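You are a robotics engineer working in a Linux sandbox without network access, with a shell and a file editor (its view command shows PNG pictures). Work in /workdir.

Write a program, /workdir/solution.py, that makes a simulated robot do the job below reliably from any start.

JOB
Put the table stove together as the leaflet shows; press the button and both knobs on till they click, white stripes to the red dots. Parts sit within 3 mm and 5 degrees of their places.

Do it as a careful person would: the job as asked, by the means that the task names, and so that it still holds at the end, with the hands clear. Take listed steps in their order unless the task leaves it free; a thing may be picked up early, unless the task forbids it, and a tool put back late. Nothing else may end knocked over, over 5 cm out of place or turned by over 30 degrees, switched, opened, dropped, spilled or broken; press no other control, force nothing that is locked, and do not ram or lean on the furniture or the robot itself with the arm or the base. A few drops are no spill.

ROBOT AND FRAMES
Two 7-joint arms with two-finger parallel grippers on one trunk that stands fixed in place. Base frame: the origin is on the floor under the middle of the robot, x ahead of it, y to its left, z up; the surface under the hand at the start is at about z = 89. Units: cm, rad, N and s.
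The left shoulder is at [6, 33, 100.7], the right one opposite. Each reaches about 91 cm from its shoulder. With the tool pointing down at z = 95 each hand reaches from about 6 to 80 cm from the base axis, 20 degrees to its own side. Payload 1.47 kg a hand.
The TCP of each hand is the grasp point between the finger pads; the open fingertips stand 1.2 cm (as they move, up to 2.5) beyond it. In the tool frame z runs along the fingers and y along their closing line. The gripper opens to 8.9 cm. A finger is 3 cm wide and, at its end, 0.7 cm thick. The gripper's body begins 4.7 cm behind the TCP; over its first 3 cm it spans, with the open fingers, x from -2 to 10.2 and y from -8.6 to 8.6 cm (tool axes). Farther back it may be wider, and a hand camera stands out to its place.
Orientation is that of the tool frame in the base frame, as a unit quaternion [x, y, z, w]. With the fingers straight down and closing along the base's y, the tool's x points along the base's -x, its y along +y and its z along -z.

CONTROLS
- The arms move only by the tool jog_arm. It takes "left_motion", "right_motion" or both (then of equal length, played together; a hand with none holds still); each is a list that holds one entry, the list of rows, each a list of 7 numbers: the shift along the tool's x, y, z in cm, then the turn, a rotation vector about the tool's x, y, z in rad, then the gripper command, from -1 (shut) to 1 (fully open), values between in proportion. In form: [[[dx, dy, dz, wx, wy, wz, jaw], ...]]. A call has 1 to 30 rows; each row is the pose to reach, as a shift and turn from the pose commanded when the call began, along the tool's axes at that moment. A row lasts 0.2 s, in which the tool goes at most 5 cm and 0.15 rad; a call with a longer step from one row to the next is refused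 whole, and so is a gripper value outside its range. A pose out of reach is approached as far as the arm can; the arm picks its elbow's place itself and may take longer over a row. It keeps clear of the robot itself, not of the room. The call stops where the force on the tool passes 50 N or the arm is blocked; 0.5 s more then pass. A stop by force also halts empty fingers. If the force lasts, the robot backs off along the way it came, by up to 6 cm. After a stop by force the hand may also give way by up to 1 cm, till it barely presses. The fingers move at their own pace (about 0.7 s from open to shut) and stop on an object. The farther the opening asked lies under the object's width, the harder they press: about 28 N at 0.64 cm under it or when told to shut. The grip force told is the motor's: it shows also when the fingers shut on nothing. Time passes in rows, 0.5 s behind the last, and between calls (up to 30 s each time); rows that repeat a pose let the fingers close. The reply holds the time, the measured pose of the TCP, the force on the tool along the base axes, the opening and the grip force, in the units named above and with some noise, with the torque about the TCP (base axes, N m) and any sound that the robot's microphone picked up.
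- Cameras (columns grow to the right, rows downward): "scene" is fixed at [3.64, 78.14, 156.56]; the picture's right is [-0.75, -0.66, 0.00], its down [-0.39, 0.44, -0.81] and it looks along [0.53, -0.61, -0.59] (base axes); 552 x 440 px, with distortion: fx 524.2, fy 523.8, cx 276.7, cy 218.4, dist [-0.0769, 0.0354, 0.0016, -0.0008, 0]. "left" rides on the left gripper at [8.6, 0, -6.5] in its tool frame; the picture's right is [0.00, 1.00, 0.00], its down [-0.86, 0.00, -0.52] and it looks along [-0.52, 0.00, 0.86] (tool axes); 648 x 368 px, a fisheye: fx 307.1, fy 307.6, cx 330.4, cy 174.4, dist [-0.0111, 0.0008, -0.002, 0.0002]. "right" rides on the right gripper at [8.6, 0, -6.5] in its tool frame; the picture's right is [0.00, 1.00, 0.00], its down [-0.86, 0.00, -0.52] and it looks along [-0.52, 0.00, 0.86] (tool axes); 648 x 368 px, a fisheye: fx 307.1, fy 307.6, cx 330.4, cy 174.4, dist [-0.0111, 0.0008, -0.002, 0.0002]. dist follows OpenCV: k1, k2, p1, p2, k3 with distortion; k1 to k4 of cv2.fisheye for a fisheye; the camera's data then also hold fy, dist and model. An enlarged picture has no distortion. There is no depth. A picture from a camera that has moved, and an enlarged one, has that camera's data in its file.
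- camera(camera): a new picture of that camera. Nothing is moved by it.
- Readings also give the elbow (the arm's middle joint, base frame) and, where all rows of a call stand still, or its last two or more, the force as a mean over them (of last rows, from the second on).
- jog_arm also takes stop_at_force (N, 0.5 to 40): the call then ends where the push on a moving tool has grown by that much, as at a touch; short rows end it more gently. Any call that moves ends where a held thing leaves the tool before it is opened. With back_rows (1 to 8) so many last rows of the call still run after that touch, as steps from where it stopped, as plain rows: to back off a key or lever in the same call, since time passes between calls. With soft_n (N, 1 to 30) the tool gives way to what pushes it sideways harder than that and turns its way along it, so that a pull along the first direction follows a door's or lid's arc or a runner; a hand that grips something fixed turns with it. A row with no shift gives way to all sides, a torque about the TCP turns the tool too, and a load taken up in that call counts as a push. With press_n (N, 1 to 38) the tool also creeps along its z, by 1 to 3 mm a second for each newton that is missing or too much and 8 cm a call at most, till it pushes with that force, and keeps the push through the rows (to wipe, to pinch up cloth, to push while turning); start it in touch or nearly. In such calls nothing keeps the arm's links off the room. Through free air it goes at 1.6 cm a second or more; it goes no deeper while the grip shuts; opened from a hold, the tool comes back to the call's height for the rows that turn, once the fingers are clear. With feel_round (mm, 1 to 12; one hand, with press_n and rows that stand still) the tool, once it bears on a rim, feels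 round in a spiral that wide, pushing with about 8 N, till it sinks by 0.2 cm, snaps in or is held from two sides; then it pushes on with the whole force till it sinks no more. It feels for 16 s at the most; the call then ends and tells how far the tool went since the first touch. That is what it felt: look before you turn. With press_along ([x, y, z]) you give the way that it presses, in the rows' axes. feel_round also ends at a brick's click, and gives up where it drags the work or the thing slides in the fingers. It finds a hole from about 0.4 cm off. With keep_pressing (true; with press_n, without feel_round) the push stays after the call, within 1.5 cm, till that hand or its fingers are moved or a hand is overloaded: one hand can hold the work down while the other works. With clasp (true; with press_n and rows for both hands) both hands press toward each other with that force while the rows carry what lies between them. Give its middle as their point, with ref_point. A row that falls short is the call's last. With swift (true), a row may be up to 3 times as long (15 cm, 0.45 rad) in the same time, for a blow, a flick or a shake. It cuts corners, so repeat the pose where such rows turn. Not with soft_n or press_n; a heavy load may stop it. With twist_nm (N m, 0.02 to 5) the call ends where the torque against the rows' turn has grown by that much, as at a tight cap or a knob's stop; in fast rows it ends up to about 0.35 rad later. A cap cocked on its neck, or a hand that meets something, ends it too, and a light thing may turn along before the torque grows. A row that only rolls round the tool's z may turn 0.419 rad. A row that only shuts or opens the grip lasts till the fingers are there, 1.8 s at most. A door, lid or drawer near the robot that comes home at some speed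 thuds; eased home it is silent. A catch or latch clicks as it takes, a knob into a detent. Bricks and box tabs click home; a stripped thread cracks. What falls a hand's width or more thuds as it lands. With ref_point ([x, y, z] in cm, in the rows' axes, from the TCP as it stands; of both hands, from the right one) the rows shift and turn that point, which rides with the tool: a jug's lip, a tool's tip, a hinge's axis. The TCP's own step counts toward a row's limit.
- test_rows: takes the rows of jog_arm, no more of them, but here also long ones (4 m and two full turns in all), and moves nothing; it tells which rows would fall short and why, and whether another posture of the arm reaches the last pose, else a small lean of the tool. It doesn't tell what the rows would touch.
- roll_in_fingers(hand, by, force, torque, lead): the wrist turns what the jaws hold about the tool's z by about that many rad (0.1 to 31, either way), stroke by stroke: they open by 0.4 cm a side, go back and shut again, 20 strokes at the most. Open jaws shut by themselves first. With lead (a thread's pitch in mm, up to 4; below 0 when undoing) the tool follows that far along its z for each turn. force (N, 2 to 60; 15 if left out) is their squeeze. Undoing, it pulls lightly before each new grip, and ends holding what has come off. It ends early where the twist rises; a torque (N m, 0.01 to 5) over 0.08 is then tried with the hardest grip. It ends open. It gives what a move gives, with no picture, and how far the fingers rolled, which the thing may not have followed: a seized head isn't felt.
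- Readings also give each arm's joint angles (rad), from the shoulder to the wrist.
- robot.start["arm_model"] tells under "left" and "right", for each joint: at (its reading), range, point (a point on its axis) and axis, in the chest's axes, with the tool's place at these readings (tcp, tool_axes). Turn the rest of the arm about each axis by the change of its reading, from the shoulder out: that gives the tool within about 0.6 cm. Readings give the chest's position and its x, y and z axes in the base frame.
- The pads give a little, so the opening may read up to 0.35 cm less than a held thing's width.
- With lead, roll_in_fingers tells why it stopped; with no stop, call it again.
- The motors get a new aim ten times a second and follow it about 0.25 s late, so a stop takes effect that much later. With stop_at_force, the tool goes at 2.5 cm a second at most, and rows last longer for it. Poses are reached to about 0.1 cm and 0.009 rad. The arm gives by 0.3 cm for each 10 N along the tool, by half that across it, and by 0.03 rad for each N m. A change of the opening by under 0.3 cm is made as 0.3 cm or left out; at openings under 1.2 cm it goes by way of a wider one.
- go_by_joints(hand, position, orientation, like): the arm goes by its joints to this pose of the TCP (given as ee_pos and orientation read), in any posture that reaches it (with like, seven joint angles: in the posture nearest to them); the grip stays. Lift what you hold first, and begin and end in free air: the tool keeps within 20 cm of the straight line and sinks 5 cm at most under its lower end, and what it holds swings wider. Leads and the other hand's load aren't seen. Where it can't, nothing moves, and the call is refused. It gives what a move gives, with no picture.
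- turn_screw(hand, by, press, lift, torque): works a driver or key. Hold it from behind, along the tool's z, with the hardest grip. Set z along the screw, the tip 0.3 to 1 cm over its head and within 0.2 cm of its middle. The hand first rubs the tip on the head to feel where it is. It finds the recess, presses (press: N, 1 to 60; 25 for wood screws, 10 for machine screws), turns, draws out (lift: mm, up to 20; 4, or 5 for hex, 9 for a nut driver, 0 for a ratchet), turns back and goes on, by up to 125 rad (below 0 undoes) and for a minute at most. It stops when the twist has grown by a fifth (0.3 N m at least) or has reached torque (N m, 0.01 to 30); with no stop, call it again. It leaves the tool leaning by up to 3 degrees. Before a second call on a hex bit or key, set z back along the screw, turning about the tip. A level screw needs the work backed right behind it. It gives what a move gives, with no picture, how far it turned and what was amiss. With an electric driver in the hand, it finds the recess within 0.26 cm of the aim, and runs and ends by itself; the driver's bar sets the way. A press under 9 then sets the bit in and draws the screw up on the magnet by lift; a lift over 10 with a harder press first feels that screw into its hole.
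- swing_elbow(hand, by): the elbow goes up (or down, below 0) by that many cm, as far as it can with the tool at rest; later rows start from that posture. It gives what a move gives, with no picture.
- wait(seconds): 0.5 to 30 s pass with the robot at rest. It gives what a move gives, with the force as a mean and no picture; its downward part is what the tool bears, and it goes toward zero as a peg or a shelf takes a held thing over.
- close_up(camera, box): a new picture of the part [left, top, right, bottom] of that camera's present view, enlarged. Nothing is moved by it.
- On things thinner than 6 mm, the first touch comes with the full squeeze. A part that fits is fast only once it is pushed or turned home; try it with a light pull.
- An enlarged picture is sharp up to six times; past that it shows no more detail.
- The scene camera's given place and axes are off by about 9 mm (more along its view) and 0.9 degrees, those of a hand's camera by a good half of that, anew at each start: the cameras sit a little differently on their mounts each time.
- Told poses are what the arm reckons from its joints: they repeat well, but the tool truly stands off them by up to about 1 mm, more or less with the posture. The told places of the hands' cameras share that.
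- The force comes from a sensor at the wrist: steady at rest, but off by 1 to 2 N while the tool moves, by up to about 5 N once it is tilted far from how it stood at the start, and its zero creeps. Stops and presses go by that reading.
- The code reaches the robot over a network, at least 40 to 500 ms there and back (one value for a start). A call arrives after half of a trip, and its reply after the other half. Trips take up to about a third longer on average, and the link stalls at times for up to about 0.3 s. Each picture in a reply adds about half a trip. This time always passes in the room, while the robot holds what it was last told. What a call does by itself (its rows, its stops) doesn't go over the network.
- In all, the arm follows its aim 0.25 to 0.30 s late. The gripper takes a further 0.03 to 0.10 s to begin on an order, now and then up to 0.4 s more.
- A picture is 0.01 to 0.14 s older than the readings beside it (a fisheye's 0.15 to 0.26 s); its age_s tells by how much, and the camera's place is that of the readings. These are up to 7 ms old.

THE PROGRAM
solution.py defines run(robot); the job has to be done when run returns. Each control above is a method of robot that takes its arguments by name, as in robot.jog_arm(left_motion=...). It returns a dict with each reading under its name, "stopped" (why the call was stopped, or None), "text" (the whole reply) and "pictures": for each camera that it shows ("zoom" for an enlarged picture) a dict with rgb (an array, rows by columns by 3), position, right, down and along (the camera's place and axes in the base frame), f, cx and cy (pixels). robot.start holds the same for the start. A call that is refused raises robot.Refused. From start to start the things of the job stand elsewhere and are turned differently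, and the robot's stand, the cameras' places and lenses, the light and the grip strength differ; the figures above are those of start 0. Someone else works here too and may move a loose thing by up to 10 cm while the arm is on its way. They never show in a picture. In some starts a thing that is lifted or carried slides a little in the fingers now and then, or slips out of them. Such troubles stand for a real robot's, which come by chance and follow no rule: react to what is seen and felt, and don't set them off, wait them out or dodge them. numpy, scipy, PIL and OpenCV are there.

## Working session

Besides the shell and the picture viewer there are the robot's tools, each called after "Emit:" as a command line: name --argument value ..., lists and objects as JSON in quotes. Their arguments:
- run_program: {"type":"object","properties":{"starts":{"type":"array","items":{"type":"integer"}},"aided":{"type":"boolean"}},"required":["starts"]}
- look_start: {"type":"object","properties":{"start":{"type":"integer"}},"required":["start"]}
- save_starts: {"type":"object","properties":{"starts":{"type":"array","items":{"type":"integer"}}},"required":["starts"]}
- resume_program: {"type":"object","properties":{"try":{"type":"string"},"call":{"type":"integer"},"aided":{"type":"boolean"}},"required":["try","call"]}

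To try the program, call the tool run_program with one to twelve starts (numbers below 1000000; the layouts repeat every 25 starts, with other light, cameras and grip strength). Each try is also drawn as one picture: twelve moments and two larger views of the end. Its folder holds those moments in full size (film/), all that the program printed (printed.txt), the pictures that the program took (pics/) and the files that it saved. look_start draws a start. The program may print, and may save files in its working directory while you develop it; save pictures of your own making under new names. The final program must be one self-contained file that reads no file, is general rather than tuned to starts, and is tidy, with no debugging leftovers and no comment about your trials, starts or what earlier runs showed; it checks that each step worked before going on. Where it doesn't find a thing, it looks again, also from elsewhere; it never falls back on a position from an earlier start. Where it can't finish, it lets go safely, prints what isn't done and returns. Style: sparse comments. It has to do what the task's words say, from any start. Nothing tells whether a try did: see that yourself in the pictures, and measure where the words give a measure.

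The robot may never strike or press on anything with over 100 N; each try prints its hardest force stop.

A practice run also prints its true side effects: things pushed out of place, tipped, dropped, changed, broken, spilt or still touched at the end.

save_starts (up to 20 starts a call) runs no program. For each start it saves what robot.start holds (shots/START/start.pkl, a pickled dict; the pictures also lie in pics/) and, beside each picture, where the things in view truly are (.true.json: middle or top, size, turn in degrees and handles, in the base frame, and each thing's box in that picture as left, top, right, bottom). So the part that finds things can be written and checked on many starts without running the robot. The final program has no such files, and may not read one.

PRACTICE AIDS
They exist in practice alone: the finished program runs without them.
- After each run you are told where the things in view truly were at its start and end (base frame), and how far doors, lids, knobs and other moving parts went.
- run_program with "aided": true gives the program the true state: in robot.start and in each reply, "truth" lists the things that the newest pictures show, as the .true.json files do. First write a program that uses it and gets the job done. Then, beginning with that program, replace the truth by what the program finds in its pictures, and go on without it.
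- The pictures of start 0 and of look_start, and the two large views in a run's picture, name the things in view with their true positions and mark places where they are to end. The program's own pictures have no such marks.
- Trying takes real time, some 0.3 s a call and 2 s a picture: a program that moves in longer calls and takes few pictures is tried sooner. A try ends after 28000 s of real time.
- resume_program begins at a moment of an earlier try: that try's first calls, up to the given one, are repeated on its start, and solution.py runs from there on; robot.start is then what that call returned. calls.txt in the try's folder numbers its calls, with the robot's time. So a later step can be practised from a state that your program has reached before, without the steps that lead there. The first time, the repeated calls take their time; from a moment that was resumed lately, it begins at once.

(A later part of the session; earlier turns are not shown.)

```bash
cd /workdir && cat src/e_models.py src/f_search.py src/g_hand.py
```

```text
# ---------------------------------------------------------------- the things

TABLE_Z = 89.0
TRAY_Z, STOVE_Z = TABLE_Z + 0.4, TABLE_Z + 6.0


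def lathe(*profile, x=0.0, y=0.0, n=48):
    return np.vstack([ring(r, z, x, y, n) for r, z in profile])


def block(xs, ys, zs, bevel=0.0):
    corners = []
    for cut in (np.ones((3, 3)) - np.eye(3)) * bevel if bevel else [np.zeros(3)]:
        ends = [(lo + c, hi - c) for (lo, hi), c in zip((xs, ys, zs), cut)]
        corners += [(x, y, z) for x in ends[0] for y in ends[1] for z in ends[2]]
    return np.array(corners, float)


def circle_edge(radius, z, x=0.0, y=0.0, n=32):
    return ring(radius, z, x, y, n), ring(1, 0, n=n)[:, :2]


def joined(edges):
    return np.vstack([p for p, _ in edges]), np.vstack([n for _, n in edges])


def top_rims(solids):
    rims = []
    for solid in solids:
        hull = cv2.convexHull(solid[:, :2].astype(np.float32))[:, 0].astype(float)
        rims.append(along_loop(np.column_stack([hull, np.full(len(hull), solid[:, 2].max())]), 0.5)[0])
    return np.vstack(rims)


class Kind:
    """A sort of part, with its origin under its middle.

    sign: a level pattern of edges that it is sought by; width, tip, offset: the grip's width, the
    fingertips' height and their distance from its middle; period: the turn after which it looks
    the same (0 if round); lean: how far the hand may lean on it; push: what force the grip passes on.
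    """

    def __init__(self, name, shape, sign, width, tip, offset=0.0, period=0.0, lean=0.45, push=15):
        self.name, self.shape, self.sign, self.push = name, shape, sign, push
        self.width, self.tip, self.offset, self.period, self.lean = width, tip, offset, period, lean
        self.height = shape.points[:, 2].max()
        self.radius = np.hypot(*shape.points[:, :2].T).max()
        self.rims = top_rims(shape.solids)

    def turns(self):
        """The turns about its axis that leave it as it is."""
        return [upright(0, 0, 0, a) for a in np.arange(0, 6.28, self.period or math.pi / 12)]


def tube_kind():
    solids = [lathe((1.2, 1.2), (1.2, 2.16), (1.16, 2.2)), lathe((0.745, 0), (0.825, 0.08), (0.825, 1.2))]
    return Kind("tube", Shape(solids, creases=[ring(0.75, 2.2)], tone="brass"), circle_edge(1.3, 1.5), 2.4, 1.3)


def crown_kind(name, r, bore):
    marks = [(ring(bore + 0.125, 3.0), "any"), (ring(bore, 2.9), "any")]
    shape = Shape([lathe((r, 0), (r, 2.95), (r - 0.05, 3.0))], marks, [ring(r - 0.03, 2.98)],
                  (ring(bore, 2.9), ring(bore, 0.05)), "any")
    return Kind(name, shape, joined([circle_edge(r, 3.0), circle_edge(bore + 0.06, 3.0)]), 2 * r, 1.0)


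def lid_kind(name, r, spigot):
    solids = [lathe((r, 0.6), (r, 1.3), (r - 0.3, 1.5)), lathe((spigot - 0.12, 0), (spigot, 0.12), (spigot, 0.6))]
    return Kind(name, Shape(solids, creases=[ring(r - 0.3, 1.5), ring(r, 1.3)]), circle_edge(r + 0.1, 1.0), 2 * r, 0.3)


def grate_kind():
    side = [lathe((0.29, 0), (0.39, 0.1), (0.39, 2.92), (0.31, 3.0), x=6.79, y=6.79, n=16),
            block((6.5, 7.08), (-6.79, 6.79), (1.95, 2.93), 0.06),
            block((2.62, 7.06), (-0.29, 0.29), (4.25, 5.2), 0.06),
            block((6.1, 7.06), (-0.29, 0.29), (2.85, 4.35), 0.06)]
    bar = [(np.array([(6.8 + 0.45 * s, y, 2.45) for y in (-5.5, -4.2, -2.9, -1.6, 1.6, 2.9, 4.2, 5.5)]),
            np.tile([s, 0.0], (8, 1))) for s in (1, -1)]
    turns = [upright(0, 0, 0, k * math.pi / 2) for k in range(4)]
    sign = joined([(apply(t, p), n @ t[:2, :2].T) for t in turns for p, n in bar])
    shape = Shape([apply(t, s) for t in turns for s in side])
    return Kind("grate", shape, sign, 0.58, 3.6, offset=4.8, period=math.pi / 2, lean=0.65)


def knob_kind():
    solids = [lathe((1.7, 0), (1.7, 1.0), (1.6, 1.1)), block((-1.58, 1.58), (-0.58, 0.58), (0.9, 2.4), 0.12)]
    stripe = np.array([(0.2, -0.14, 2.41), (1.4, -0.14, 2.41), (1.4, 0.14, 2.41), (0.2, 0.14, 2.41)])
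    return Kind("knob", Shape(solids, [(stripe, "white")]), circle_edge(1.85, 0.9), 1.18, 1.2,
                period=2 * math.pi, lean=0.3, push=38)


def button_kind():
    shape = Shape([lathe((0.9, 0), (0.9, 1.3), (0.7, 1.5))], creases=[ring(0.7, 1.5), ring(0.9, 1.3)], tone="red")
    return Kind("button", shape, circle_edge(1.0, 0.7), 1.8, 0.25)


CROWNS = crown_kind("large crown", 2.8, 2.15), crown_kind("small crown", 2.25, 1.65)
LIDS = lid_kind("large lid", 2.9, 2.1), lid_kind("small lid", 2.35, 1.6)
TUBE, GRATE, KNOB, BUTTON = tube_kind(), grate_kind(), knob_kind(), button_kind()

# The stove's axes: origin on its top between the burners, x to its back, y to its left.
BURNER_YS, SHAFT_YS, BUTTON_Y, CONTROLS_X = (9.8, -9.8), (5.4, -5.4), 14.0, -12.4
SOCKETS = [(a * 6.8, y + b * 6.8) for y in BURNER_YS for a in (1, -1) for b in (1, -1)]
STOVE_BODY = block((-16.0, 9.0), (-19.5, 19.5), (-6.0, 0.0))
STOVE = Kind(
    "stove",
    Shape([lathe((0.9, 0), (0.9, 0.55), (0.85, 0.6), x=x, y=y, n=24) for x, y in SOCKETS]
          + [lathe((0.3, 0), (0.3, 0.7), (0.2, 0.8), x=CONTROLS_X, y=BUTTON_Y, n=16)],
          [(ring(5.985, 0.02, 0, y, 96), "black") for y in BURNER_YS]
          + [(ring(0.44, 0.02, -10.0, y, 24), "red") for y in SHAFT_YS]),
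    joined([circle_edge(6.0, 0, 0, y) for y in BURNER_YS] + [circle_edge(1.0, 0, x, y, 4) for x, y in SOCKETS]),
    0, 0, period=2 * math.pi)


# ---------------------------------------------------------------- searching


def sign_peaks(view, kind, z, middle, half, count):
    """The likeliest poses of a kind of thing that stands on that level near the middle."""
    points, normals = kind.sign
    blur = np.clip(0.03 * kind.radius + 0.12, 0.15, 0.45)
    cell = 0.75 * blur
    rim = int(np.hypot(*points[:, :2].T).max() / cell) + 2
    xs, ys = (middle[k] + cell * np.arange(-int(half[k] / cell) - rim, int(half[k] / cell) + rim + 1) for k in (0, 1))
    grid = np.stack(np.broadcast_arrays(xs[:, None], ys[None, :], z + points[0, 2]), -1).reshape(-1, 3)
    uv = view.project(grid)
    seen = view.shows(uv) & ~view.hides(grid)
    rgb = cv2.GaussianBlur(view.sample(uv.reshape(len(xs), len(ys), 2)), (0, 0), blur / cell)
    tone = tone_of(rgb, kind.shape.tone)
    gx, gy = (g / (cv2.blur(rgb.mean(2), (7, 7)) + 15) for g in np.gradient(tone))
    weight = seen.reshape(tone.shape) / np.sqrt(gx * gx + gy * gy + (0.02 if kind.shape.tone == "any" else 0.06) ** 2)
    gx, gy = (gx * weight).astype(np.float32), (gy * weight).astype(np.float32)
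    nx, ny = len(xs) - 2 * rim, len(ys) - 2 * rim
    best, best_yaw = np.full((nx, ny), -1.0), np.zeros((nx, ny))
    period = {KNOB: 0, STOVE: math.pi}.get(kind, kind.period)
    for yaw in np.arange(0, period, 2 * blur / kind.radius) if period else [0.0]:
        turn = rot([0, 0, yaw])[:2, :2]
        total = np.zeros((nx, ny), np.float32)
        for (i, j), (a, b) in zip(np.rint(points[:, :2] @ turn.T / cell).astype(int) + rim, normals @ turn.T):
            along = float(a) * gx[i:i + nx, j:j + ny] + float(b) * gy[i:i + nx, j:j + ny]
            total += along * along if kind.shape.tone == "any" else along
        best_yaw[total > best] = yaw
        best = np.maximum(best, total)
    peaks = []
    for _ in range(count):
        i, j = np.unravel_index(np.argmax(best), best.shape)
        if best[i, j] < 0.25 * len(points):
            break
        peaks.append(upright(xs[i + rim], ys[j + rim], z, best_yaw[i, j]))
        cv2.circle(best, (int(j), int(i)), int(max(1.5, 0.3 * kind.radius) / cell), -1.0, -1)
    return peaks


def stripe_yaw(view, pose):
    yaws = np.arange(72) * math.pi / 36
    spots = [[apply(pose, (r * math.cos(a), r * math.sin(a), 2.4)) for r in (0.5, 0.8, 1.1)] for a in yaws]
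    light = view.sample(view.project(np.reshape(spots, (-1, 3))).reshape(72, 3, 2)).mean(axis=(1, 2))
    return yaws[np.argmax(light - 0.5 * (np.roll(light, 7) + np.roll(light, -7)))]


def solid_share(view, kind, pose):
    """How much of a black thing's top is black; other kinds pass."""
    if kind not in LIDS and kind is not KNOB:
        return 1.0
    top = np.vstack([ring(s * kind.radius, 1.2, n=16) for s in (0.3, 0.6, 0.8)])
    around = ring(kind.radius + 1.3, 0.5, n=24)
    inside, outside = (view.sample(view.project(apply(pose, p))[None]).mean(2)[0] for p in (top, around))
    return float(np.mean(inside < 0.75 * np.percentile(outside, 70)))


def fit_standing(view, kind, pose, reach, tilt=0.0):
    spread = [0.6, 0.6, 0.2, 0, 0, 0.1 * bool(kind.period)]
    if tilt or kind in (GRATE, STOVE):
        spread[2:5] = 0.4, tilt or 0.02, tilt or 0.02
    found = fit([view], kind.shape, pose, spread, reach)
    found.score *= min(1.0, found.shown / (0.3 if kind is STOVE else 0.6))
    found.score *= min(1.0, solid_share(view, kind, found.pose) / 0.8)
    return found


def search(view, kind, z, middle, half, count=4, thorough=False):
    """Fits of a kind of thing that stands at that height near the middle, best first."""
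    fits = []
    for pose in sign_peaks(view, kind, z, middle, half, count):
        if kind is KNOB:
            pose = pose @ upright(0, 0, 0, stripe_yaw(view, pose))
        if kind is STOVE and pose[0, 0] < 0:
            pose = pose @ upright(0, 0, 0, math.pi)
        found = fit_standing(view, kind, pose, 0.6)
        for step in (0.55, 0.22) if thorough else ():
            if found.score < 0.7:
                starts = [shifted(found.pose, x, y, z - found.pose[2, 3]) for x, y, _ in ring(step, 0, n=6)]
                found = best_of([found] + [fit_standing(view, kind, start, 0.6 * step) for start in starts])
        if thorough and found.score < 0.55:
            starts = [found.pose @ twist([0, 0, 0.2, *lean]) for lean in ring(0.18, 0, n=6)]
            leaning = best_of(fit_standing(view, kind, start, 0.5, tilt=0.15) for start in starts)
            if leaning.score > 0.65:
                found = leaning
        fits.append(found)
    return sorted(fits, key=lambda f: -f.score)


# ---------------------------------------------------------------- the hands

DOWN = np.diag([-1.0, 1.0, -1.0])
FULL_OPENING, REACH, WRIST_RANGE = 8.88, 63.3, 2.2


class Trouble(Exception):
    pass


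def tool_pose(position, yaw, pitch=0.0):
    """Fingers down; at yaw 0 the camera is on the robot's side, and pitch raises it."""
    return rigid(rot([0, 0, yaw]) @ DOWN @ rot([0, pitch, 0]), position)


def lean_of(up):
    """The level rotation vector that tips the vertical into that direction."""
    axis = np.cross([0, 0, 1.0], up)
    return axis * math.atan2(np.linalg.norm(axis), up[2]) / max(np.linalg.norm(axis), 1e-9)


def fingertip(opening):
    return float(np.interp(opening, [0, 1.8, 3.1, 4.5, 5.3, 6.7, 8.9], [2.44, 2.5, 2.5, 2.37, 2.23, 1.96, 1.23]))


def gripper_gaps(pose, opening, points):
    """The distance from each point to the gripper."""
    x, y, z = apply(inv(pose), points).T
    tip, half, p = fingertip(opening), opening / 2, np.column_stack([x, np.abs(y), z])
    boxes = [((-1.5, half, -9), (1.5, half + 1.0, tip)), ((-1.6, half, -9), (1.6, half + 1.8, tip - 1.5)),
             ((-1.8, half, -9), (1.8, half + 2.8, tip - 3.2)), ((-2.2, 0, -30), (2.2, half + 4.4, tip - 5.3)),
             ((0, 0, -30), (10.3, 2.2, -4.6)), ((-9, 0, -30), (9, 5, -7.5))]
    return np.min([np.linalg.norm(p - np.clip(p, low, high), axis=1) for low, high in boxes], axis=0)


class Hand:
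    def __init__(self, robot, name):
        self.robot, self.name, self.side = robot, name, 1 if name == "left" else -1
        self.state, self.jaw, self.mount = robot.start, 1.0, np.zeros(6)
        self.shoulder = np.add(self.state["chest position"], self.state["arm_model"][name]["point"][0])
        self.camera, self.aim, self.clicked = np.eye(4), self.pose, False
        self.lens = self.view_of(self.state["pictures"][name])

    def call(self, control, **arguments):
        try:
            return getattr(self.robot, control)(**arguments)
        except self.robot.Refused as refusal:
            raise Trouble(f"{control} was refused: {refusal}") from refusal

    def reading(self, key):
        return np.array(self.state[f"{self.name}_{key}"], float)

    @property
    def pose(self):
        return rigid(Rotation.from_quat(self.reading("orientation")).as_matrix(), self.reading("ee_pos"))

    @property
    def opening(self):
        return float(self.reading("gripper_width"))

    def holds(self, kind):
        return self.jaw == -1 and -0.5 < self.opening - kind.width < 0.25

    def bearing(self, position):
        return math.atan2(position[1] - self.shoulder[1], position[0] - self.shoulder[0])

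    def angles(self, pose, near=0.0):
        """The wrist's turn (0 with the camera away from the shoulder) and the tool's lean."""
        lean = lean_of(-pose[:3, 2])
        yaw = yaw_of(rot(-lean) @ pose[:3, :3] @ DOWN)
        return near + wrap(yaw - self.bearing(pose[:3, 3]) - math.pi - near), lean

    def wrist(self, pose):
        z = pose[:3, 2]
        away = pose[:3, 3] - self.shoulder
        across = away - z * (away @ z)
        return away - 24.68 * z - 7.63 * across / np.linalg.norm(across)

    def stretch(self, pose):
        return np.linalg.norm(self.wrist(pose))

    def reaches(self, pose):
        return 28 < self.stretch(pose) < REACH and abs(self.angles(pose)[0]) < WRIST_RANGE

    def within_reach(self, pose):
        while self.stretch(pose) > REACH and np.hypot(*(pose[:2, 3] - self.shoulder[:2])) > 30:
            a = self.bearing(pose[:3, 3])
            pose = shifted(pose, -0.5 * math.cos(a), -0.5 * math.sin(a))
        return pose

    def above(self, spot, height, turn=0.0, pitch=0.0, back=0.0):
        """A pose from which the camera sees the spot well."""
        pose = tool_pose(spot, self.bearing(spot) + math.pi + turn, pitch)
        return self.within_reach(pose @ rigid(shift=(back, 0, -height)))

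    def jog(self, rows, **options):
        rows = [[float(v) for v in row] + [self.jaw] for row in rows]
        self.state = self.call("jog_arm", **{f"{self.name}_motion": [rows]}, **options)
        self.clicked |= bool(re.search(r"heard.*(snap|click)", self.state["text"]))

    def go(self, goal, step=4.0, elbow_up=False, **options):
        """Moves in a straight line; tells whether it got there."""
        start = self.aim
        turn, lean = self.angles(start, self.side * self.reading("joint angles")[6])
        turn_to, lean_to = self.angles(goal)
        yaw, yaw_to = turn + self.bearing(start[:3, 3]) + math.pi, turn_to + self.bearing(goal[:3, 3]) + math.pi
        way = goal[:3, 3] - start[:3, 3]
        swing = math.hypot(yaw_to - yaw, np.linalg.norm(lean_to - lean))
        n = int(max(np.linalg.norm(way) / step, swing / 0.125)) + 1
        shares = np.arange(1, n + 1) / n
        if n > 2 and step > 1:
            shares = np.concatenate([[0.35 / n], shares[:-1], [1 - 0.35 / n, 1.0]])
        poses = [rigid(rot(lean + s * (lean_to - lean)) @ rot([0, 0, yaw + s * (yaw_to - yaw)]) @ DOWN,
                       start[:3, 3] + s * way) for s in shares] + [goal]
        rows = 9 if elbow_up and swing > 1.2 else 30
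        for first in range(0, len(poses), rows):
            part = poses[first:first + rows]
            self.jog([six_of(inv(self.aim) @ p) for p in part], **options)
            off = six_of(inv(part[-1]) @ self.pose)
            if self.state["stopped"] or np.linalg.norm(off[:3]) > 0.8 or np.linalg.norm(off[3:]) > 0.06:
                self.aim = self.pose
                return False
            # The pose that the arm holds as commanded isn't told, so it is reckoned along.
            self.aim = part[-1] @ twist(off * (0 if options else 0.35))
            if elbow_up:
                self.raise_elbow()
        return True

    def settle(self, goal):
        for _ in range(2):
            if apart(self.pose, goal) > 0.07:
                self.aim = self.aim @ twist(0.7 * six_of(inv(self.aim) @ self.pose))
                self.go(goal)

    def elbow_sag(self):
        """How far the elbow stands below the highest place that it could swing to."""
        tool, elbow = self.pose, self.reading("elbow") - self.shoulder
        line = self.wrist(tool) / self.stretch(tool)
        across = elbow - line * (elbow @ line)
        return np.linalg.norm(across) * math.sqrt(1 - line[2] ** 2) - across[2]

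    def raise_elbow(self):
        sag = self.elbow_sag()
        if sag > 0.5:
            self.state = self.call("swing_elbow", hand=self.name, by=float(sag + 1))
            self.aim = self.pose

    def press(self, force, rows=8, **options):
        """Pushes straight down with that force."""
        self.jog([np.zeros(6)] * rows, press_n=force, press_along=(-self.aim[2, :3]).tolist(), **options)
        self.aim = self.pose

    def press_till_click(self, most):
        for force in (15, 28, 38):
            self.press(force)
            if self.clicked or force >= most:
                break
        self.press(1)

    def press_on(self, most):
        """Presses the held part home; tells whether it then stays down under a light pull."""
        self.press_till_click(most)
        low = self.pose[2, 3]
        self.go(shifted(self.aim, z=0.8), 0.08, stop_at_force=5)
        fast = self.pose[2, 3] < low + 0.2
        note("pull", round(self.pose[2, 3] - low, 2), self.reading("contact_force"))
        self.press(2)
        return fast

    def travel(self, goal, height, step=4.0):
        """Goes to the goal, crossing at that height or more unless it is right above or below."""
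        legs = [goal]
        if apart(self.aim, goal) > 1.0 or angle_between(self.aim, goal) > 0.2:
            legs = [self.within_reach(raised_to(pose, height)) for pose in (self.aim, goal)] + legs
        for leg in legs:
            if np.any(np.abs(six_of(inv(self.aim) @ leg)) > [0.1] * 3 + [0.01] * 3):
                loaded, sinks = self.jaw == -1, leg[2, 3] < self.aim[2, 3] - 0.3 and leg is goal
                guard = {"stop_at_force": 10} if loaded and sinks else {}
                if not self.go(leg, step, elbow_up=not loaded and leg[2, 3] > height - 0.5, **guard):
                    return False
        return True

    def set_opening(self, opening):
        jaw = float(np.clip(2 * opening / FULL_OPENING - 1, -1, 1))
        if jaw != self.jaw:
            self.jaw = jaw
            self.jog([np.zeros(6)] * 2)

    def fingers(self):
        """The fingers, as solids that hide what lies behind them."""
        tip, half = fingertip(self.opening) + 0.15, self.opening / 2
        section = (half - 0.1, tip), (half + 1.2, tip), (half - 0.1, -4.0), (half + 3.4, -4.0)
        return [apply(self.pose, [(x, s * y, z) for x in (-1.7, 1.7) for y, z in section]) for s in (1, -1)]

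    @property
    def eye(self):
        return self.pose @ self.camera @ twist(self.mount)

    def view_of(self, pic):
        view = View(pic, self.mount)
        self.camera = inv(self.pose) @ view.told
        return view.covered(self.fingers())

    def look(self):
        return self.view_of(self.call("camera", camera=self.name)["pictures"][self.name])

    def zoom(self, spot, radius):
        half = self.lens.focal[0] * math.atan2(radius, np.linalg.norm(spot - self.eye[:3, 3]))
        half = int(np.clip(half, 54, self.lens.size[1] / 2))
        u, v = np.clip(self.lens.project(spot, self.eye)[0], half, self.lens.size - half).astype(int).tolist()
        reply = self.call("close_up", camera=self.name, box=[u - half, v - half, u + half, v + half])
        return self.view_of(reply["pictures"]["zoom"])
```

```bash
cd /workdir && cat src/h_job.py
```

```text
# ---------------------------------------------------------------- the job


class Step:
    """A part's place in the stove's axes, how high over it the part enters, and whether it clicks on."""

    def __init__(self, kind, side, place, entry=0.0, clicks=False):
        self.kind, self.side, self.seat, self.entry, self.clicks = kind, side, upright(*place), entry, clicks
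        self.name = f"{kind.name} on the {'left' if place[1] > 0 else 'right'}"


def leaflet_steps():
    burners = list(zip((1, -1), BURNER_YS, CROWNS, LIDS))
    # A knob slips over its keyed shaft best when it is aimed a hair toward the front.
    knob_x = CONTROLS_X - 0.06
    return ([Step(TUBE, side, (0, y, 0), 1.2) for side, y, _, _ in burners]
            + [Step(crown, side, (0, y, 0), 1.2) for side, y, crown, _ in burners]
            + [Step(lid, side, (0, y, 2.4), 0.6) for side, y, _, lid in burners]
            + [Step(GRATE, side, (0, y, 0), 0.6) for side, y, _, _ in burners]
            + [Step(KNOB, side, (knob_x, y, 0), 0.8, clicks=True) for side, y in zip((1, -1), SHAFT_YS)]
            + [Step(BUTTON, -1, (CONTROLS_X, BUTTON_Y, 0), 0.8, clicks=True)])


def grips(kind, pitch):
    """Poses of the tool in the part's axes; a leaning hand takes it near the pads' low corner."""
    slide = min(0.6, 2 * pitch)
    edge = (-kind.offset, 0, kind.tip + (1.5 - slide) * math.tan(pitch))
    grip = tool_pose(edge, math.pi, pitch) @ rigid(shift=(slide, 0, -fingertip(kind.width)))
    return [grip, upright(0, 0, 0, math.pi) @ grip] if kind is KNOB else [grip]


def over_stove(pose):
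    return bool(np.all((pose[:2, 3] > STOVE_BODY[:, :2].min(0)) & (pose[:2, 3] < STOVE_BODY[:, :2].max(0))))


class Plan:
    """Which hand takes a part, how, where the part lies, and which way round it goes on its seat."""

    def __init__(self, step, hand, grip, part, turn):
        self.step, self.kind, self.hand, self.grip, self.part, self.turn = step, step.kind, hand, grip, part, turn
        self.held = None

    @property
    def pick(self):
        return self.part @ self.grip

    @property
    def carried(self):
        return self.hand.eye @ self.held

    def tool_for(self, pose):
        return pose @ inv(self.carried) @ self.hand.pose


class Job:
    # Where to look for parts: spots in the stove's axes, as on its left side, and the wrist's turn.
    # At a turn below 0 the camera faces away from the window, whose glare greys the black parts.
    LOOKOUTS = (-5, 33.5, -1.5), (-12, 33.5, 0.0), (-19, 12, -1.5), (-3, 8, -1.5), (-5, 33.5, 1.5), (-3, 8, 0.8)
    # Views of the stove that calibrate a hand's camera: spot, height, wrist's turn, pitch.
    CALIBRATION = ((-5, 6, 15, -1.8, 0.0), (-5, 8, 9, -0.7, 0.35), (-3, 9, 7, 0.0, 0.2),
                   (-7, 5, 12, 0.6, 0.1), (-4, 7, 12, 1.8, 0.15))
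    # A free spot on the stove's top that both hands reach.
    RELAY = -12.0, -13.5, 0.0
    # Ways in which a part may have moved in the fingers: across, along, and tipping.
    SLIDES = (0, 0, 0), (0, -0.1, 0.1), (0, -0.4, 0), (0.4, 0, 0), (-0.4, 0, 0)

    def __init__(self, robot):
        self.hands = {hand.side: hand for hand in (Hand(robot, "left"), Hand(robot, "right"))}
        self.busy, self.stove = self.hands[1], upright(60, 0, STOVE_Z)
        self.todo, self.done, self.doubtful = leaflet_steps(), [], []
        self.loose, self.failed_grips, self.last_seen = [], [], None

    # -- the room

    @property
    def top(self):
        return self.stove[2, 3]

    @property
    def free_height(self):
        return self.top + GRATE.height + 4.5

    def carry_height(self, step, start):
        """As low as will clear what is on; from off the stove, the controls pass in front of the burners."""
        passed = [s for s in self.done if s.clicks or not step.clicks or over_stove(inv(self.stove) @ start)]
        return self.top + 1.2 + max([1.2] + [s.seat[2, 3] + s.kind.height for s in passed])

    def seat(self, step):
        return self.stove @ step.seat

    def body(self):
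        return [apply(self.stove, STOVE_BODY)]

    def mounted(self):
        return [solid for step in self.done for solid in step.kind.shape.placed(self.seat(step))]

    def obstacles(self, beside):
        """The upper rims of all that stands around, but for what is at that pose."""
        things = [(step.kind, self.seat(step)) for step in self.done] + self.loose
        return ([apply(self.stove, top_rims([STOVE_BODY]))]
                + [apply(pose, kind.rims) for kind, pose in things if 1.5 < apart(pose, beside) < 25])

    def move(self, hand, goal, height=None, step=4.0):
        if not hand.travel(goal, self.free_height if height is None else height, step):
            raise Trouble(f"the {hand.name} hand stopped short: {hand.state['stopped'] or 'out of reach'}")

    def rest(self, hand):
        return tool_pose((46, self.stove[1, 3] + 40 * hand.side, self.top + 17), hand.side * 2.6)

    def use(self, hand, where):
        """Clears the other hand out of the way of work at that pose."""
        other, self.busy = self.hands[-hand.side], hand
        rest = self.rest(other)
        back = tool_pose((28, np.clip(rest[1, 3], -33, 33), self.top + 27), other.side * 2.6)
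        if apart(other.aim, back) > 3:
            if apart(other.aim, rest) > 3:
                self.move(other, rest)
            if apart(where, rest) < 25:
                if apart(hand.aim, rest) < 32:
                    self.move(hand, self.rest(hand))
                self.move(other, back)
        return hand

    # -- the stove and the cameras

    def find_stove(self, views):
        def best_in(views):
            return best_of([f for view in views for f in search(view, STOVE, STOVE_Z, (60, 0), (25, 32), 3)
                            if f.shown > 0.5])

        found = best_in(views)
        for side, y, turn in ((1, 12, -1.5), (-1, -8, 1.5), (1, 5, 0), (-1, -5, 0)):
            if found.score < 0.8:
                hand = self.use(self.hands[side], self.stove)
                self.move(hand, hand.above((55, y, STOVE_Z), 20, turn))
                found = best_of([found, best_in([hand.look()])])
        if found.score < 0.65:
            raise Trouble("the stove was not found")
        self.stove = upright(*found.pose[:2, 3], STOVE_Z, yaw_of(found.pose))

    def calibrate(self, hand):
        """Finds how the camera sits on the hand, and where the stove is, from several views of it."""
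        seen = []
        for x, y, height, turn, pitch in self.CALIBRATION:
            spot = apply(self.stove, (x, hand.side * y, 0))
            self.move(self.use(hand, self.stove), hand.above(spot, height, hand.side * turn, pitch))
            view = hand.zoom(spot, 12)
            found = best_of([fit([view], STOVE.shape, f.pose, [1, 1, 1, 0.05, 0.05, 0.05], reach=0.4)
                             for f in search(view, STOVE, self.top, self.stove[:2, 3], (3, 3), 2)])
            if found.score > 0.7:
                seen.append((view, found))
        if len(seen) < 3:
            raise Trouble(f"the {hand.name} camera does not see the stove well")

        def misfit(x):
            stove = self.stove @ upright(*x[6:])
            gaps = [x[:6] / [1, 1, 1, 0.02, 0.02, 0.02], [(stove[2, 3] - STOVE_Z) / 0.05]]
            for view, found in seen:
                lever = np.eye(6)
                lever[:3, 3:] = np.cross(np.eye(3), apply(inv(found.pose), view.eye))
                cov = found.cov + lever @ np.diag([0.03 ** 2] * 3 + [0.001 ** 2] * 3) @ lever.T
                gap = six_of(inv(found.pose) @ view.pose @ inv(view.told @ twist(x[:6])) @ stove)
                gaps.append(np.linalg.solve(np.linalg.cholesky(cov), gap))
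            return np.concatenate(gaps)

        x = least_squares(misfit, np.zeros(10), loss="soft_l1", f_scale=2.0).x
        note("calibrated", hand, seen, misfit(x), x)
        if np.sqrt(np.mean(misfit(x) ** 2)) > 4:
            raise Trouble(f"the views of the {hand.name} camera do not agree")
        hand.mount, self.stove = x[:6], self.stove @ upright(*x[6:])

    def prepare(self):
        for views in ([hand.lens for hand in self.hands.values()], [], []):
            try:
                self.find_stove(views)
                for side in (-1, 1):
                    self.calibrate(self.hands[side])
                return
            except Trouble as trouble:
                print(trouble)
        raise Trouble("the stove could not be measured")

    def sight_stove(self, plan):
        """Takes the stove's place anew, as this hand's camera sees it from over the seat."""
        seat = self.seat(plan.step)
        covers = self.mounted() + plan.kind.shape.placed(plan.carried)
        view = plan.hand.zoom(seat[:3, 3], 12).covered(covers)
        found = fit([view], STOVE.shape, self.stove, [0.15, 0.15, 0.05, 0.002, 0.002, 0.005], 0.4, seat)
        note("stove", plan.step, view, self.stove, found)
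        if found.score > 0.7:
            self.stove = level(found.pose @ plan.step.seat) @ inv(plan.step.seat)
            return True
        found = best_of(search(plan.hand.look().covered(covers), STOVE, self.top, self.stove[:2, 3], (11, 11), 3))
        if found.score < 0.7:
            raise Trouble("the stove is not where it was")
        self.stove = upright(*found.pose[:2, 3], self.top, yaw_of(found.pose))
        return False

    # -- finding and taking a part

    def lookouts(self, step):
        spots = [(x, side * y, turn) for side in (step.side, -step.side) for x, y, turn in self.LOOKOUTS]
        if self.last_seen is not None:
            spots.insert(0, (*(inv(self.stove) @ self.last_seen)[:2, 3], -1.5))
        return spots

    def survey(self, step, x, y, turn):
        """Looks round a spot, notes the loose parts there, and gives the fits of the step's part."""
        spot = self.stove @ upright(x, y, TRAY_Z - STOVE_Z)
        hand = self.use(self.hands[1 if y > 0 else -1], spot)
        self.move(hand, hand.above(spot[:3, 3], 23 if abs(y) > 20 else 26, turn, back=6.5 * bool(turn)))
        view, fits = hand.look(), []
        for kind in dict.fromkeys(s.kind for s in self.todo):
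            for found in search(view.covered(self.body()), kind, spot[2, 3] - 0.1, spot[:2, 3] + (5, 0), (30, 25)):
                local = inv(self.stove) @ found.pose
                # The table ends in front; the leaflet, with its drawings of the parts, stands behind.
                if over_stove(local) or local[0, 3] < -29 or (kind is not GRATE and local[0, 3] > 15):
                    continue
                if kind is step.kind:
                    fits.append(found)
                if found.score > 0.6:
                    self.loose.append((kind, found.pose))
        if abs(y) < 26:
            view, middle = view.covered(self.mounted()), apply(self.stove, (-3.5, 0, 0))
            levels = self.top + np.unique([0, step.seat[2, 3], step.seat[2, 3] + step.entry])
            fits += [f for z in levels for f in search(view, step.kind, z, middle, (14, 20), 6)
                     if all(apart(f.pose, self.seat(s)) > 2 for s in self.done if s.kind is step.kind)]
        note("survey", view, fits)
        return sorted(fits, key=lambda f: -f.score)

    def best_turn(self, hand, kind, pose, grip, height):
        """The best way round to hold the part at that pose: its cost and the turn."""
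        rims, best = self.obstacles(pose), (math.inf, None)
        points, firsts = np.vstack(rims), np.cumsum([0] + [len(rim) for rim in rims[:-1]])
        for turn in kind.turns():
            tool = pose @ turn @ grip
            if hand.reaches(tool) and hand.reaches(raised_to(tool, height)):
                gaps = np.minimum.reduceat(gripper_gaps(tool, kind.width + 1.4, points), firsts)
                cost = 0.15 * abs(hand.angles(tool)[0]) + np.sum(3 * np.maximum(0, 1.3 - gaps) ** 2 + 5 * (gaps < 0.15))
                cost += sum(2 * (tool[:3, 1] @ g[:3, 1]) ** 6 for g in self.failed_grips if apart(g, tool) < 3)
                if apart(hand.aim, tool) < 6:
                    cost += 0.3 * angle_between(hand.aim, tool)
                best = min(best, (cost, turn), key=lambda b: b[0])
        return best

    def plan(self, step, pose, hands):
        kind, best = step.kind, (math.inf, None)
        for hand in hands:
            across = apart(pose, self.rest(self.hands[-hand.side])) < 25
            for pitch in np.arange(0, kind.lean + 0.01, 0.05):
                own = 3 * pitch + 0.3 * (hand is not self.busy) + 1.5 * across
                for grip in grips(kind, pitch) if own < best[0] else ():
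                    height = max(self.free_height, self.carry_height(step, pose) + grip[2, 3])
                    (cost, turn), (more, seat_turn) = (self.best_turn(hand, kind, at, grip, height)
                                                       for at in (pose, self.seat(step)))
                    if own + cost + more < best[0]:
                        best = own + cost + more, Plan(step, hand, grip, pose @ turn, seat_turn)
        return best[1]

    def examine(self, step, pose):
        """Looks closely at a part, from above it and from where it will be taken. Gives a plan or None."""
        kind, views = step.kind, []
        goals = [step] if kind is GRATE else [step, Step(kind, -1, self.RELAY)]

        def plan_for(hands):
            return next(filter(None, (self.plan(goal, pose, hands) for goal in goals)), None)

        plan = plan_for(self.hands.values())
        for near in (False, True):
            if plan is None:
                return None
            hand = self.use(plan.hand, pose)
            if near:
                hand.set_opening(kind.width + 1.4)
                self.move(hand, shifted(plan.pick, z=kind.height - kind.tip + 2.5), self.passing_height(plan))
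            else:
                back = plan.pick[:2, 0] * -4.5
                goal = raised_to(shifted(plan.pick, *back, 6 + kind.radius), self.free_height)
                self.move(hand, hand.within_reach(goal))
            view = hand.zoom(apply(pose, kind.shape.middle), kind.radius + 2.0)
            views.append(view.covered(self.mounted() if over_stove(inv(self.stove) @ pose) else self.body()))
            found = best_of(search(views[-1], kind, pose[2, 3], pose[:2, 3], (2, 2), 2, thorough=True))
            note("examine", kind, views[-1], found)
            if found.score < 0.48 or apart(found.pose, pose) > (0.6 if near else 3):
                self.failed_grips.append(plan.pick)
                return None
            if near:
                tilt = 0.03 * (tilt_of(found.pose) > 1e-4)
                found = fit(views, kind.shape, found.pose, [0.3, 0.3, 0.3, tilt, tilt, 0.1 * bool(kind.period)], 0.25)
                note("examined", kind, views, found)
            pose = found.pose
            plan = plan_for([hand])
        return plan

    def passing_height(self, plan):
        """How high the hand has to be to turn over the part."""
        return plan.pick[2, 3] + 6 if abs((inv(self.stove) @ plan.part)[1, 3]) > 24 else self.free_height

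    def seek(self, step):
        self.loose, tried = [], []
        for least in (0.6, 0.45):
            for lookout in self.lookouts(step):
                for _ in range(3):
                    poses = [f.pose for f in self.survey(step, *lookout)
                             if f.score > least and sum(math.dist(f.pose[:3, 3], p[:3, 3]) < 2 for p in tried) < 2]
                    if not poses:
                        break
                    plan = self.examine(step, poses[0])
                    if plan:
                        return plan
                    tried.append(poses[0])
                    self.clear(self.busy)
        return None

    def take(self, plan):
        hand, kind = plan.hand, plan.kind
        self.last_seen = plan.part
        self.move(hand, shifted(plan.pick, z=kind.height - kind.tip + 0.7), self.passing_height(plan))
        if not hand.go(plan.pick, 0.4, stop_at_force=5) and hand.pose[2, 3] > plan.pick[2, 3] + 0.2:
            self.failed_grips.append(plan.pick)
            raise Trouble("the fingers met something")
        hand.set_opening(0)
        note("gripped", plan)
        if not hand.holds(kind):
            self.failed_grips.append(plan.pick)
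            raise Trouble(f"the grip is {hand.opening:.1f} cm wide")
        plan.held = inv(hand.eye) @ plan.part

    def clear(self, hand):
        """Lifts the empty hand away and opens it."""
        hand.go(hand.within_reach(raised_to(hand.aim, self.free_height)))
        hand.set_opening(FULL_OPENING)

    # -- setting it in place

    def see_held(self, plan):
        """Finds how the part sits in the fingers now."""
        hand, kind = plan.hand, plan.kind
        if not hand.holds(kind):
            raise Trouble("the part slipped")
        view = hand.zoom(apply(plan.carried, kind.shape.middle), kind.radius + 1.0)
        pose, yaw = plan.carried, 0.02 * bool(kind.period)
        axes = pose @ upright(-kind.offset, 0, kind.tip + 0.7)
        found = fit([view], kind.shape, pose, [0.1, 0.1, 0.03, 0.01, 0.02, yaw], 0.15, axes)
        found.score += 0.08
        note("tight", found)
        if found.score < 0.9:
            starts = [axes @ twist([x, 0, z, 0, pitch, 0]) for x, z, pitch in self.SLIDES]
            found = best_of([found] + [fit([view], kind.shape, start @ inv(axes) @ pose,
                                           [0.3, 0.1, 0.3, 0.01, 0.1, yaw], 0.35, start) for start in starts])
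        note("held", hand, kind, view, pose, axes, found)
        if found.score < 0.4:
            raise Trouble("the part is not seen in the fingers")
        plan.held = inv(view.pose) @ found.pose

    def over_seat(self, plan, rise):
        return plan.tool_for(shifted(self.seat(plan.step) @ plan.turn, z=rise))

    def height_of(self, plan):
        return plan.carried[2, 3] - self.seat(plan.step)[2, 3]

    def carry(self, plan):
        hand, height = plan.hand, self.carry_height(plan.step, plan.part)
        self.move(hand, raised_to(hand.aim, height + hand.pose[2, 3] - plan.part[2, 3]), step=2.5)
        self.see_held(plan)
        lifted = plan.tool_for(raised_to(level(plan.carried), height))
        behind = (inv(self.seat(plan.step)) @ plan.carried)[0, 3]
        if behind > (0.5 if plan.step.clicks else 3):
            self.move(hand, shifted(lifted, *self.stove[:2, 0] * -behind), lifted[2, 3], 2.5)
        self.move(hand, self.over_seat(plan, plan.step.entry + 1.2), lifted[2, 3], 2.5)

    def align(self, plan):
        hand = plan.hand
        for _ in range(5):
            self.see_held(plan)
            steady = self.sight_stove(plan)
            goal = self.over_seat(plan, plan.step.entry + 1.2)
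            if steady and apart(goal, hand.pose) < 0.4 and angle_between(goal, hand.pose) < 0.04:
                return
            self.move(hand, goal, self.carry_height(plan.step, plan.carried) + plan.grip[2, 3], 2.5)
        raise Trouble("the part does not keep still in the fingers")

    def lower(self, plan):
        """Lowers the part into its seat; tells whether it got there."""
        hand, step = plan.hand, plan.step
        entry, home = self.over_seat(plan, step.entry + 0.35), self.over_seat(plan, -0.15)
        hand.clicked = False
        hand.go(entry, 0.5)
        hand.settle(entry)
        hand.go(home, 0.15, stop_at_force=6)
        note("lowered", step, plan)
        if self.height_of(plan) > 0.3 and hand.holds(plan.kind):
            hand.press(12, feel_round=3)
            note("felt", step, plan)
        if not hand.holds(plan.kind):
            raise Trouble("the part slipped")
        return self.height_of(plan) < (0.5 if step.clicks else 0.3)

    def insert(self, plan):
        for _ in range(3):
            self.align(plan)
            if self.lower(plan):
                return
            self.move(plan.hand, self.over_seat(plan, plan.step.entry + 1.2), step=1.0)
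        raise Trouble("the part does not go in")

    def let_go(self, plan):
        hand, kind = plan.hand, plan.kind
        hand.set_opening(max(kind.width + 1.4, hand.opening + 0.8))
        hand.go(shifted(hand.aim, z=kind.height - kind.tip + 2.5), 1.0)

    def abandon(self, plan):
        """Takes a part that is still in the fingers back to where it lay, and lets go."""
        hand = plan.hand
        if plan.held is not None and hand.opening > 0.3:
            height = self.carry_height(plan.step, self.stove) + plan.grip[2, 3] + 1
            hand.travel(shifted(plan.tool_for(plan.part), z=2), height, 2.5)
            hand.go(shifted(hand.aim, z=-2.6), 0.3, stop_at_force=4)
        if plan.held is not None:
            self.last_seen = plan.carried
        self.let_go(plan)

    def push_home(self, step):
        """Presses on a seated part with the tips of the shut fingers; tells whether it clicked."""
        seat, touch = self.seat(step), tool_pose((0, 0, step.kind.height + fingertip(0)), math.pi)
        ways = [(*self.best_turn(hand, BUTTON, seat, touch, self.free_height), hand) for hand in self.hands.values()]
        _, turn, hand = min(ways, key=lambda way: way[0])
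        if turn is None:
            return False
        self.move(self.use(hand, seat), shifted(seat @ turn @ touch, z=1.5))
        hand.set_opening(0)
        hand.go(seat @ turn @ touch, 0.2, stop_at_force=4)
        hand.clicked = False
        hand.press_till_click(38)
        note("thumbed", hand.name, hand.clicked, hand.pose[:3, 3] - (seat @ turn @ touch)[:3, 3], hand.reading("contact_force"))
        hand.go(shifted(hand.aim, z=3), 1.0)
        return hand.clicked

    def in_place(self, step):
        """Whether the part is seen on its seat, from where the hand let go or else from above."""
        hand, kind, seat = self.busy, step.kind, self.seat(step)
        hand.set_opening(FULL_OPENING)
        for turn in (None, -1.5, 0.5):
            if turn is not None:
                self.move(hand, hand.above(seat[:3, 3], 12, turn))
            view = hand.zoom(apply(seat, kind.shape.middle), kind.radius + 1.5)
            found = fit([view], kind.shape, seat, [0.1, 0.1, 0.1, 0.03, 0.03, 0.1 * bool(kind.period)], 0.3)
            note("check", step, view, seat, found)
            off = six_of(inv(seat) @ found.pose)
            if found.score > 0.45 and np.linalg.norm(off[:3]) < 0.3 and np.linalg.norm(off[3:]) < math.radians(5):
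                return True
        return False

    def put_on(self, plan):
        """Takes the part to the plan's seat and lets go; tells whether it is fast there."""
        try:
            self.take(plan)
            self.carry(plan)
            self.insert(plan)
            fast = plan.step.clicks and plan.hand.press_on(plan.kind.push)
        except Trouble:
            note("trouble", self.busy)
            self.abandon(plan)
            raise
        self.let_go(plan)
        self.last_seen = self.seat(plan.step)
        return fast

    def do(self, step):
        """Puts a part on; tells whether it was then seen in its place and, if it clicks on, is fast."""
        self.failed_grips, self.last_seen, placed, fast = [], None, False, False
        for _ in range(7):
            try:
                plan = None if fast else self.seek(step)
                if plan is None:
                    break
                placed = False
                fast = self.put_on(plan)
                placed = plan.step is step
                if placed:
                    fast = fast or (step.clicks and self.push_home(step))
                    if self.in_place(step):
                        return fast == step.clicks
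            except Trouble as trouble:
                print(f"{step.name}: {trouble}")
                self.clear(self.busy)
        if not placed:
            raise Trouble(f"the {step.name} could not be put on")
        return False

    def assemble(self):
        self.prepare()
        while self.todo:
            note("step", self.todo[0])
            if not self.do(self.todo[0]):
                self.doubtful.append(self.todo[0])
            self.done.append(self.todo.pop(0))

    def withdraw(self):
        self.clear(self.busy)
        self.busy.travel(self.rest(self.busy), self.free_height)


def run(robot):
    job = Job(robot)
    for stage in (job.assemble, job.withdraw):
        try:
            stage()
        except Trouble as trouble:
            print(f"Stopped: {trouble}")
    for step in job.doubtful:
        print(f"Put on, but not seen in its place or not heard to click: {step.name}")
    print("Not done: " + ", ".join(step.name for step in job.todo) if job.todo else "All parts are on.")
```

```bash
cd /workdir && ls runs/024_start15/ runs/024_start15/pics runs/023_start15 && cat runs/023_start15/printed.txt && cat src/z_dev.py && ls tmp
```

```text
runs/023_start15:
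calls.txt
film
film.png
pics
printed.txt
solution.py

runs/024_start15/:
pics

runs/024_start15/pics:
000_left.json
000_left.png
000_right.json
000_right.png
000_scene.json
000_scene.png
small crown on the right: the part does not go in
small crown on the right: the part does not go in
small crown on the right: the part does not go in
small crown on the right: the part does not go in
small crown on the right: the part does not go in
small crown on the right: the part does not go in
small crown on the right: the part does not go in
Stopped: the small crown on the right could not be put on
Not done: small crown on the right, large lid on the left, small lid on the right, grate on the left, grate on the right, knob on the left, knob on the right, button on the left


import pickle as _pickle, time as _time, traceback as _tb
np.set_printoptions(precision=3, suppress=True, linewidth=200)
_D = dict(n=0, truth={}, job=None, recs=[])
_print = print
def print(*a):
    with open('log.txt', 'a') as f: _print(*a, file=f)
def _draw(view, items, name, crop=False):
    im = ((view.rgb[:, :, ::-1] / 255.0) ** 0.7 * 255).astype(np.uint8)
    k = 2 if view.fisheye else 1
    im = cv2.resize(im, None, fx=k, fy=k, interpolation=cv2.INTER_CUBIC)
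    for shape, pose, *rest in items:
        p, n, t, _ = outline(view, shape, pose)
        if len(p):
            uv = (view.project(apply(pose, p)) + 0.5) * k - 0.5
            for u in uv[::1 if view.fisheye else 2]: cv2.circle(im, (int(u[0] * 16), int(u[1] * 16)), 12, (0, 255, 0), -1, cv2.LINE_AA, 4)
            if rest: cv2.putText(im, rest[0], tuple(int(v) for v in uv.mean(0)), 0, 0.5, (0, 255, 255), 1)
    cv2.putText(im, f"{_D['n']} {name}", (4, 16), 0, 0.6, (0, 255, 255), 2)
    cv2.imwrite(f"dev_{_D['n']:03d}_{name.replace(' ', '_')}.jpg", im)
def _true(kind, pose):
    best = None
    for t in _D.get('last') or []:
        if kind.name.split()[-1] in t['name'] and 'tray' not in t['name']:
            d = np.hypot(*(np.array(t['centre'][:2]) - pose[:2, 3]))
            if best is None or d < best[0]: best = d, t
    if best is None: return ''
    t = best[1]
    return f"TRUE d={np.array(t['centre']) - apply(pose, kind.shape.middle)} yaw {t['yaw'] + 90} tilt {t['tilt']}"
def note(what, *a):
    job = _D['job']
    if what == 'calibrated':
        hand, seen, r, x = a
        print(' calib', hand.name, x[:6], six_of(job.stove @ upright(*x[6:])), [round(f.score, 2) for _, f in seen], 'rms', np.sqrt(np.mean(r[7:].reshape(-1, 6) ** 2, axis=1)).round(1))
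    elif what == 'survey':
        view, fits = a
        kind = job.todo[0].kind
        print(' survey', ' '.join(f"{f.score:.2f}({f.pose[0,3]:.1f},{f.pose[1,3]:.1f},{f.pose[2,3]:.1f})" for f in fits if f.score > 0.45))
        _draw(view, [(k.shape, p, k.name) for k, p in job.loose if k is not kind] + [(kind.shape, f.pose, f"{f.score:.2f}") for f in fits if f.score > 0.45], 'survey')
    elif what == 'examine':
        kind, view, f = a
        print(' examine', round(f.score, 2), None if f.pose is None else f.pose[:3, 3].round(2))
        if f.score < 0.65: _draw(view, [] if f.pose is None else [(kind.shape, f.pose)], 'examine')
    elif what == 'examined':
        kind, views, f = a
        print(' examined', round(f.score, 2), six_of(f.pose), _true(kind, f.pose))
        _draw(views[-1], [(kind.shape, f.pose)], 'examined')
    elif what == 'gripped':
        plan, = a; h = plan.hand; t, l = h.angles(h.pose)
        print(' gripped', h.name, 'w', h.opening, 'F', h.reading('grasp_force'), f'turn {t:.2f} lean {np.linalg.norm(l):.2f}', 'gap', round(gripper_gaps(plan.pick, plan.kind.width + 1.4, np.vstack(job.obstacles(plan.part))).min(), 2))
    elif what == 'tight':
        _D['tight'] = a[0].score
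    elif what == 'held':
        hand, kind, view, pose, axes, f = a
        print(' held', round(_D['tight'], 2), round(f.score, 2), six_of(inv(axes) @ f.pose @ inv(pose) @ axes), 'w', hand.opening, _true(kind, f.pose))
        _draw(view, [(kind.shape, f.pose)], 'held')
        _D['recs'].append(_pack(view, what='held', kind=kind.name, pose=pose, axes=axes, found=f.pose, n=_D['n']))
    elif what == 'stove':
        step, view, old, f = a
        print(' stove', round(f.score, 2), round(f.shown, 2), six_of(inv(old @ step.seat) @ f.pose @ step.seat))
        if f.score < 0.85: _draw(view, [(STOVE.shape, f.pose)], 'stove')
    elif what in ('lowered', 'pressed', 'felt', 'pulled'):
        step, plan = a; hand = plan.hand
        print('', what, plan.carried[:3, 3] - job.seat(step)[:3, 3], 'F', hand.reading('contact_force'), 'w', hand.opening)
    elif what == 'check':
        step, view, seat, f = a
        print(' check', round(f.score, 2), six_of(inv(seat) @ f.pose), _true(step.kind, seat))
        _draw(view, [(step.kind.shape, f.pose)], 'check')
    elif what == 'trouble':
        print('TROUBLE at call', _D['n'], a[0].pose[:3, 3], 'w', a[0].opening)
        a[0].robot.wait(seconds=2)
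        r = a[0].robot.camera(camera='scene'); a[0].look()
        for t in (r.get('truth') or []) + (_D.get('last') or []):
            if job.todo[0].kind.name.split()[-1] in t['name']: print('      ', t['name'], t['centre'], t['yaw'], t['tilt'])
    elif what == 'step':
        print('STEP', a[0].name, 'call', _D['n'], 't', max(h.state['t'] for h in job.hands.values()))
    else:
        print(' ', what, *a)
def _pack(view, **more):
    d = {k: v for k, v in view.__dict__.items() if k not in ('smooth', 'rgb')}
    d['png'] = cv2.imencode('.png', view.rgb)[1]
    return dict(view=d, truth=_D.get('last'), **more)
def job_elbow(name):
    return [h for h in _D['job'].hands.values() if h.name == name][0].reading('elbow')
class _Spy:
    def __init__(self, robot): self._r = robot; self.start = robot.start; self.Refused = robot.Refused
    def __getattr__(self, name):
        def call(**kw):
            r = getattr(self._r, name)(**kw); _D['n'] += 1
            if r.get('truth'): _D['last'] = r['truth']
            extra = [l for l in r['text'].split('\n') if l.strip() and not l.startswith(('left_', 'right_', 'chest', 't:', 'right joints allow', 'left joints allow'))]
            extra = [l for l in extra if not l.startswith('stops so far')]
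            extra = ['TOUCH' if 'changed by as much as was asked' in l else l for l in extra]
            if name not in ('camera', 'close_up') and (extra or r.get('stopped')): print('    ', _D['n'], name, extra)
            if name == 'swing_elbow' and 0: print('    swing', kw, job_elbow(kw['hand']), '->', r[kw['hand'] + '_elbow'], r[kw['hand'] + '_ee_pos'])
            if 'right_elbow' in r:
                wall = min(_D['job'].stove[1, 3], 13) - 65
                _D['elbow'] = min(_D.get('elbow', 99), round(r['right_elbow'][1] - wall, 1))
                if r['right_elbow'][1] - wall < 11 and 'right_motion' in kw: print('    ELBOW', _D['n'], r['right_elbow'], r['right_ee_pos'])
            return r
        return call
_Job = Job
class Job(_Job):
    def __init__(self, robot):
        _D['job'] = self
        super().__init__(robot)
_run = run
def run(robot):
    t0 = _time.process_time()
    try: _run(_Spy(robot))
    except Exception: print(_tb.format_exc()); raise
    finally: _pickle.dump(_D['recs'], open('recs.pkl', 'wb')); print('END calls', _D['n'], 'cpu', round(_time.process_time() - t0, 1), 'elbow', _D.get('elbow'))
ba0.py
ba1.pkl
ba1.py
ba2.py
ba3.pkl
ba3.py
ba4.py
ba5.py
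ba6.py
ba7.py
brief.py
cand1.py
collect.py
core0.py
dev.py
e1.py
e2.py
e3.py
e4.py
ed.py
ev_ex.py
ev_held.py
ev_knob.py
ev_su.py
explib.py
faults.py
held.py
lay.py
m.png
m1.png
m2.png
montage.py
o1.py
off.py
pick.py
rep.py
slides.py
su.txt
t1.py
```

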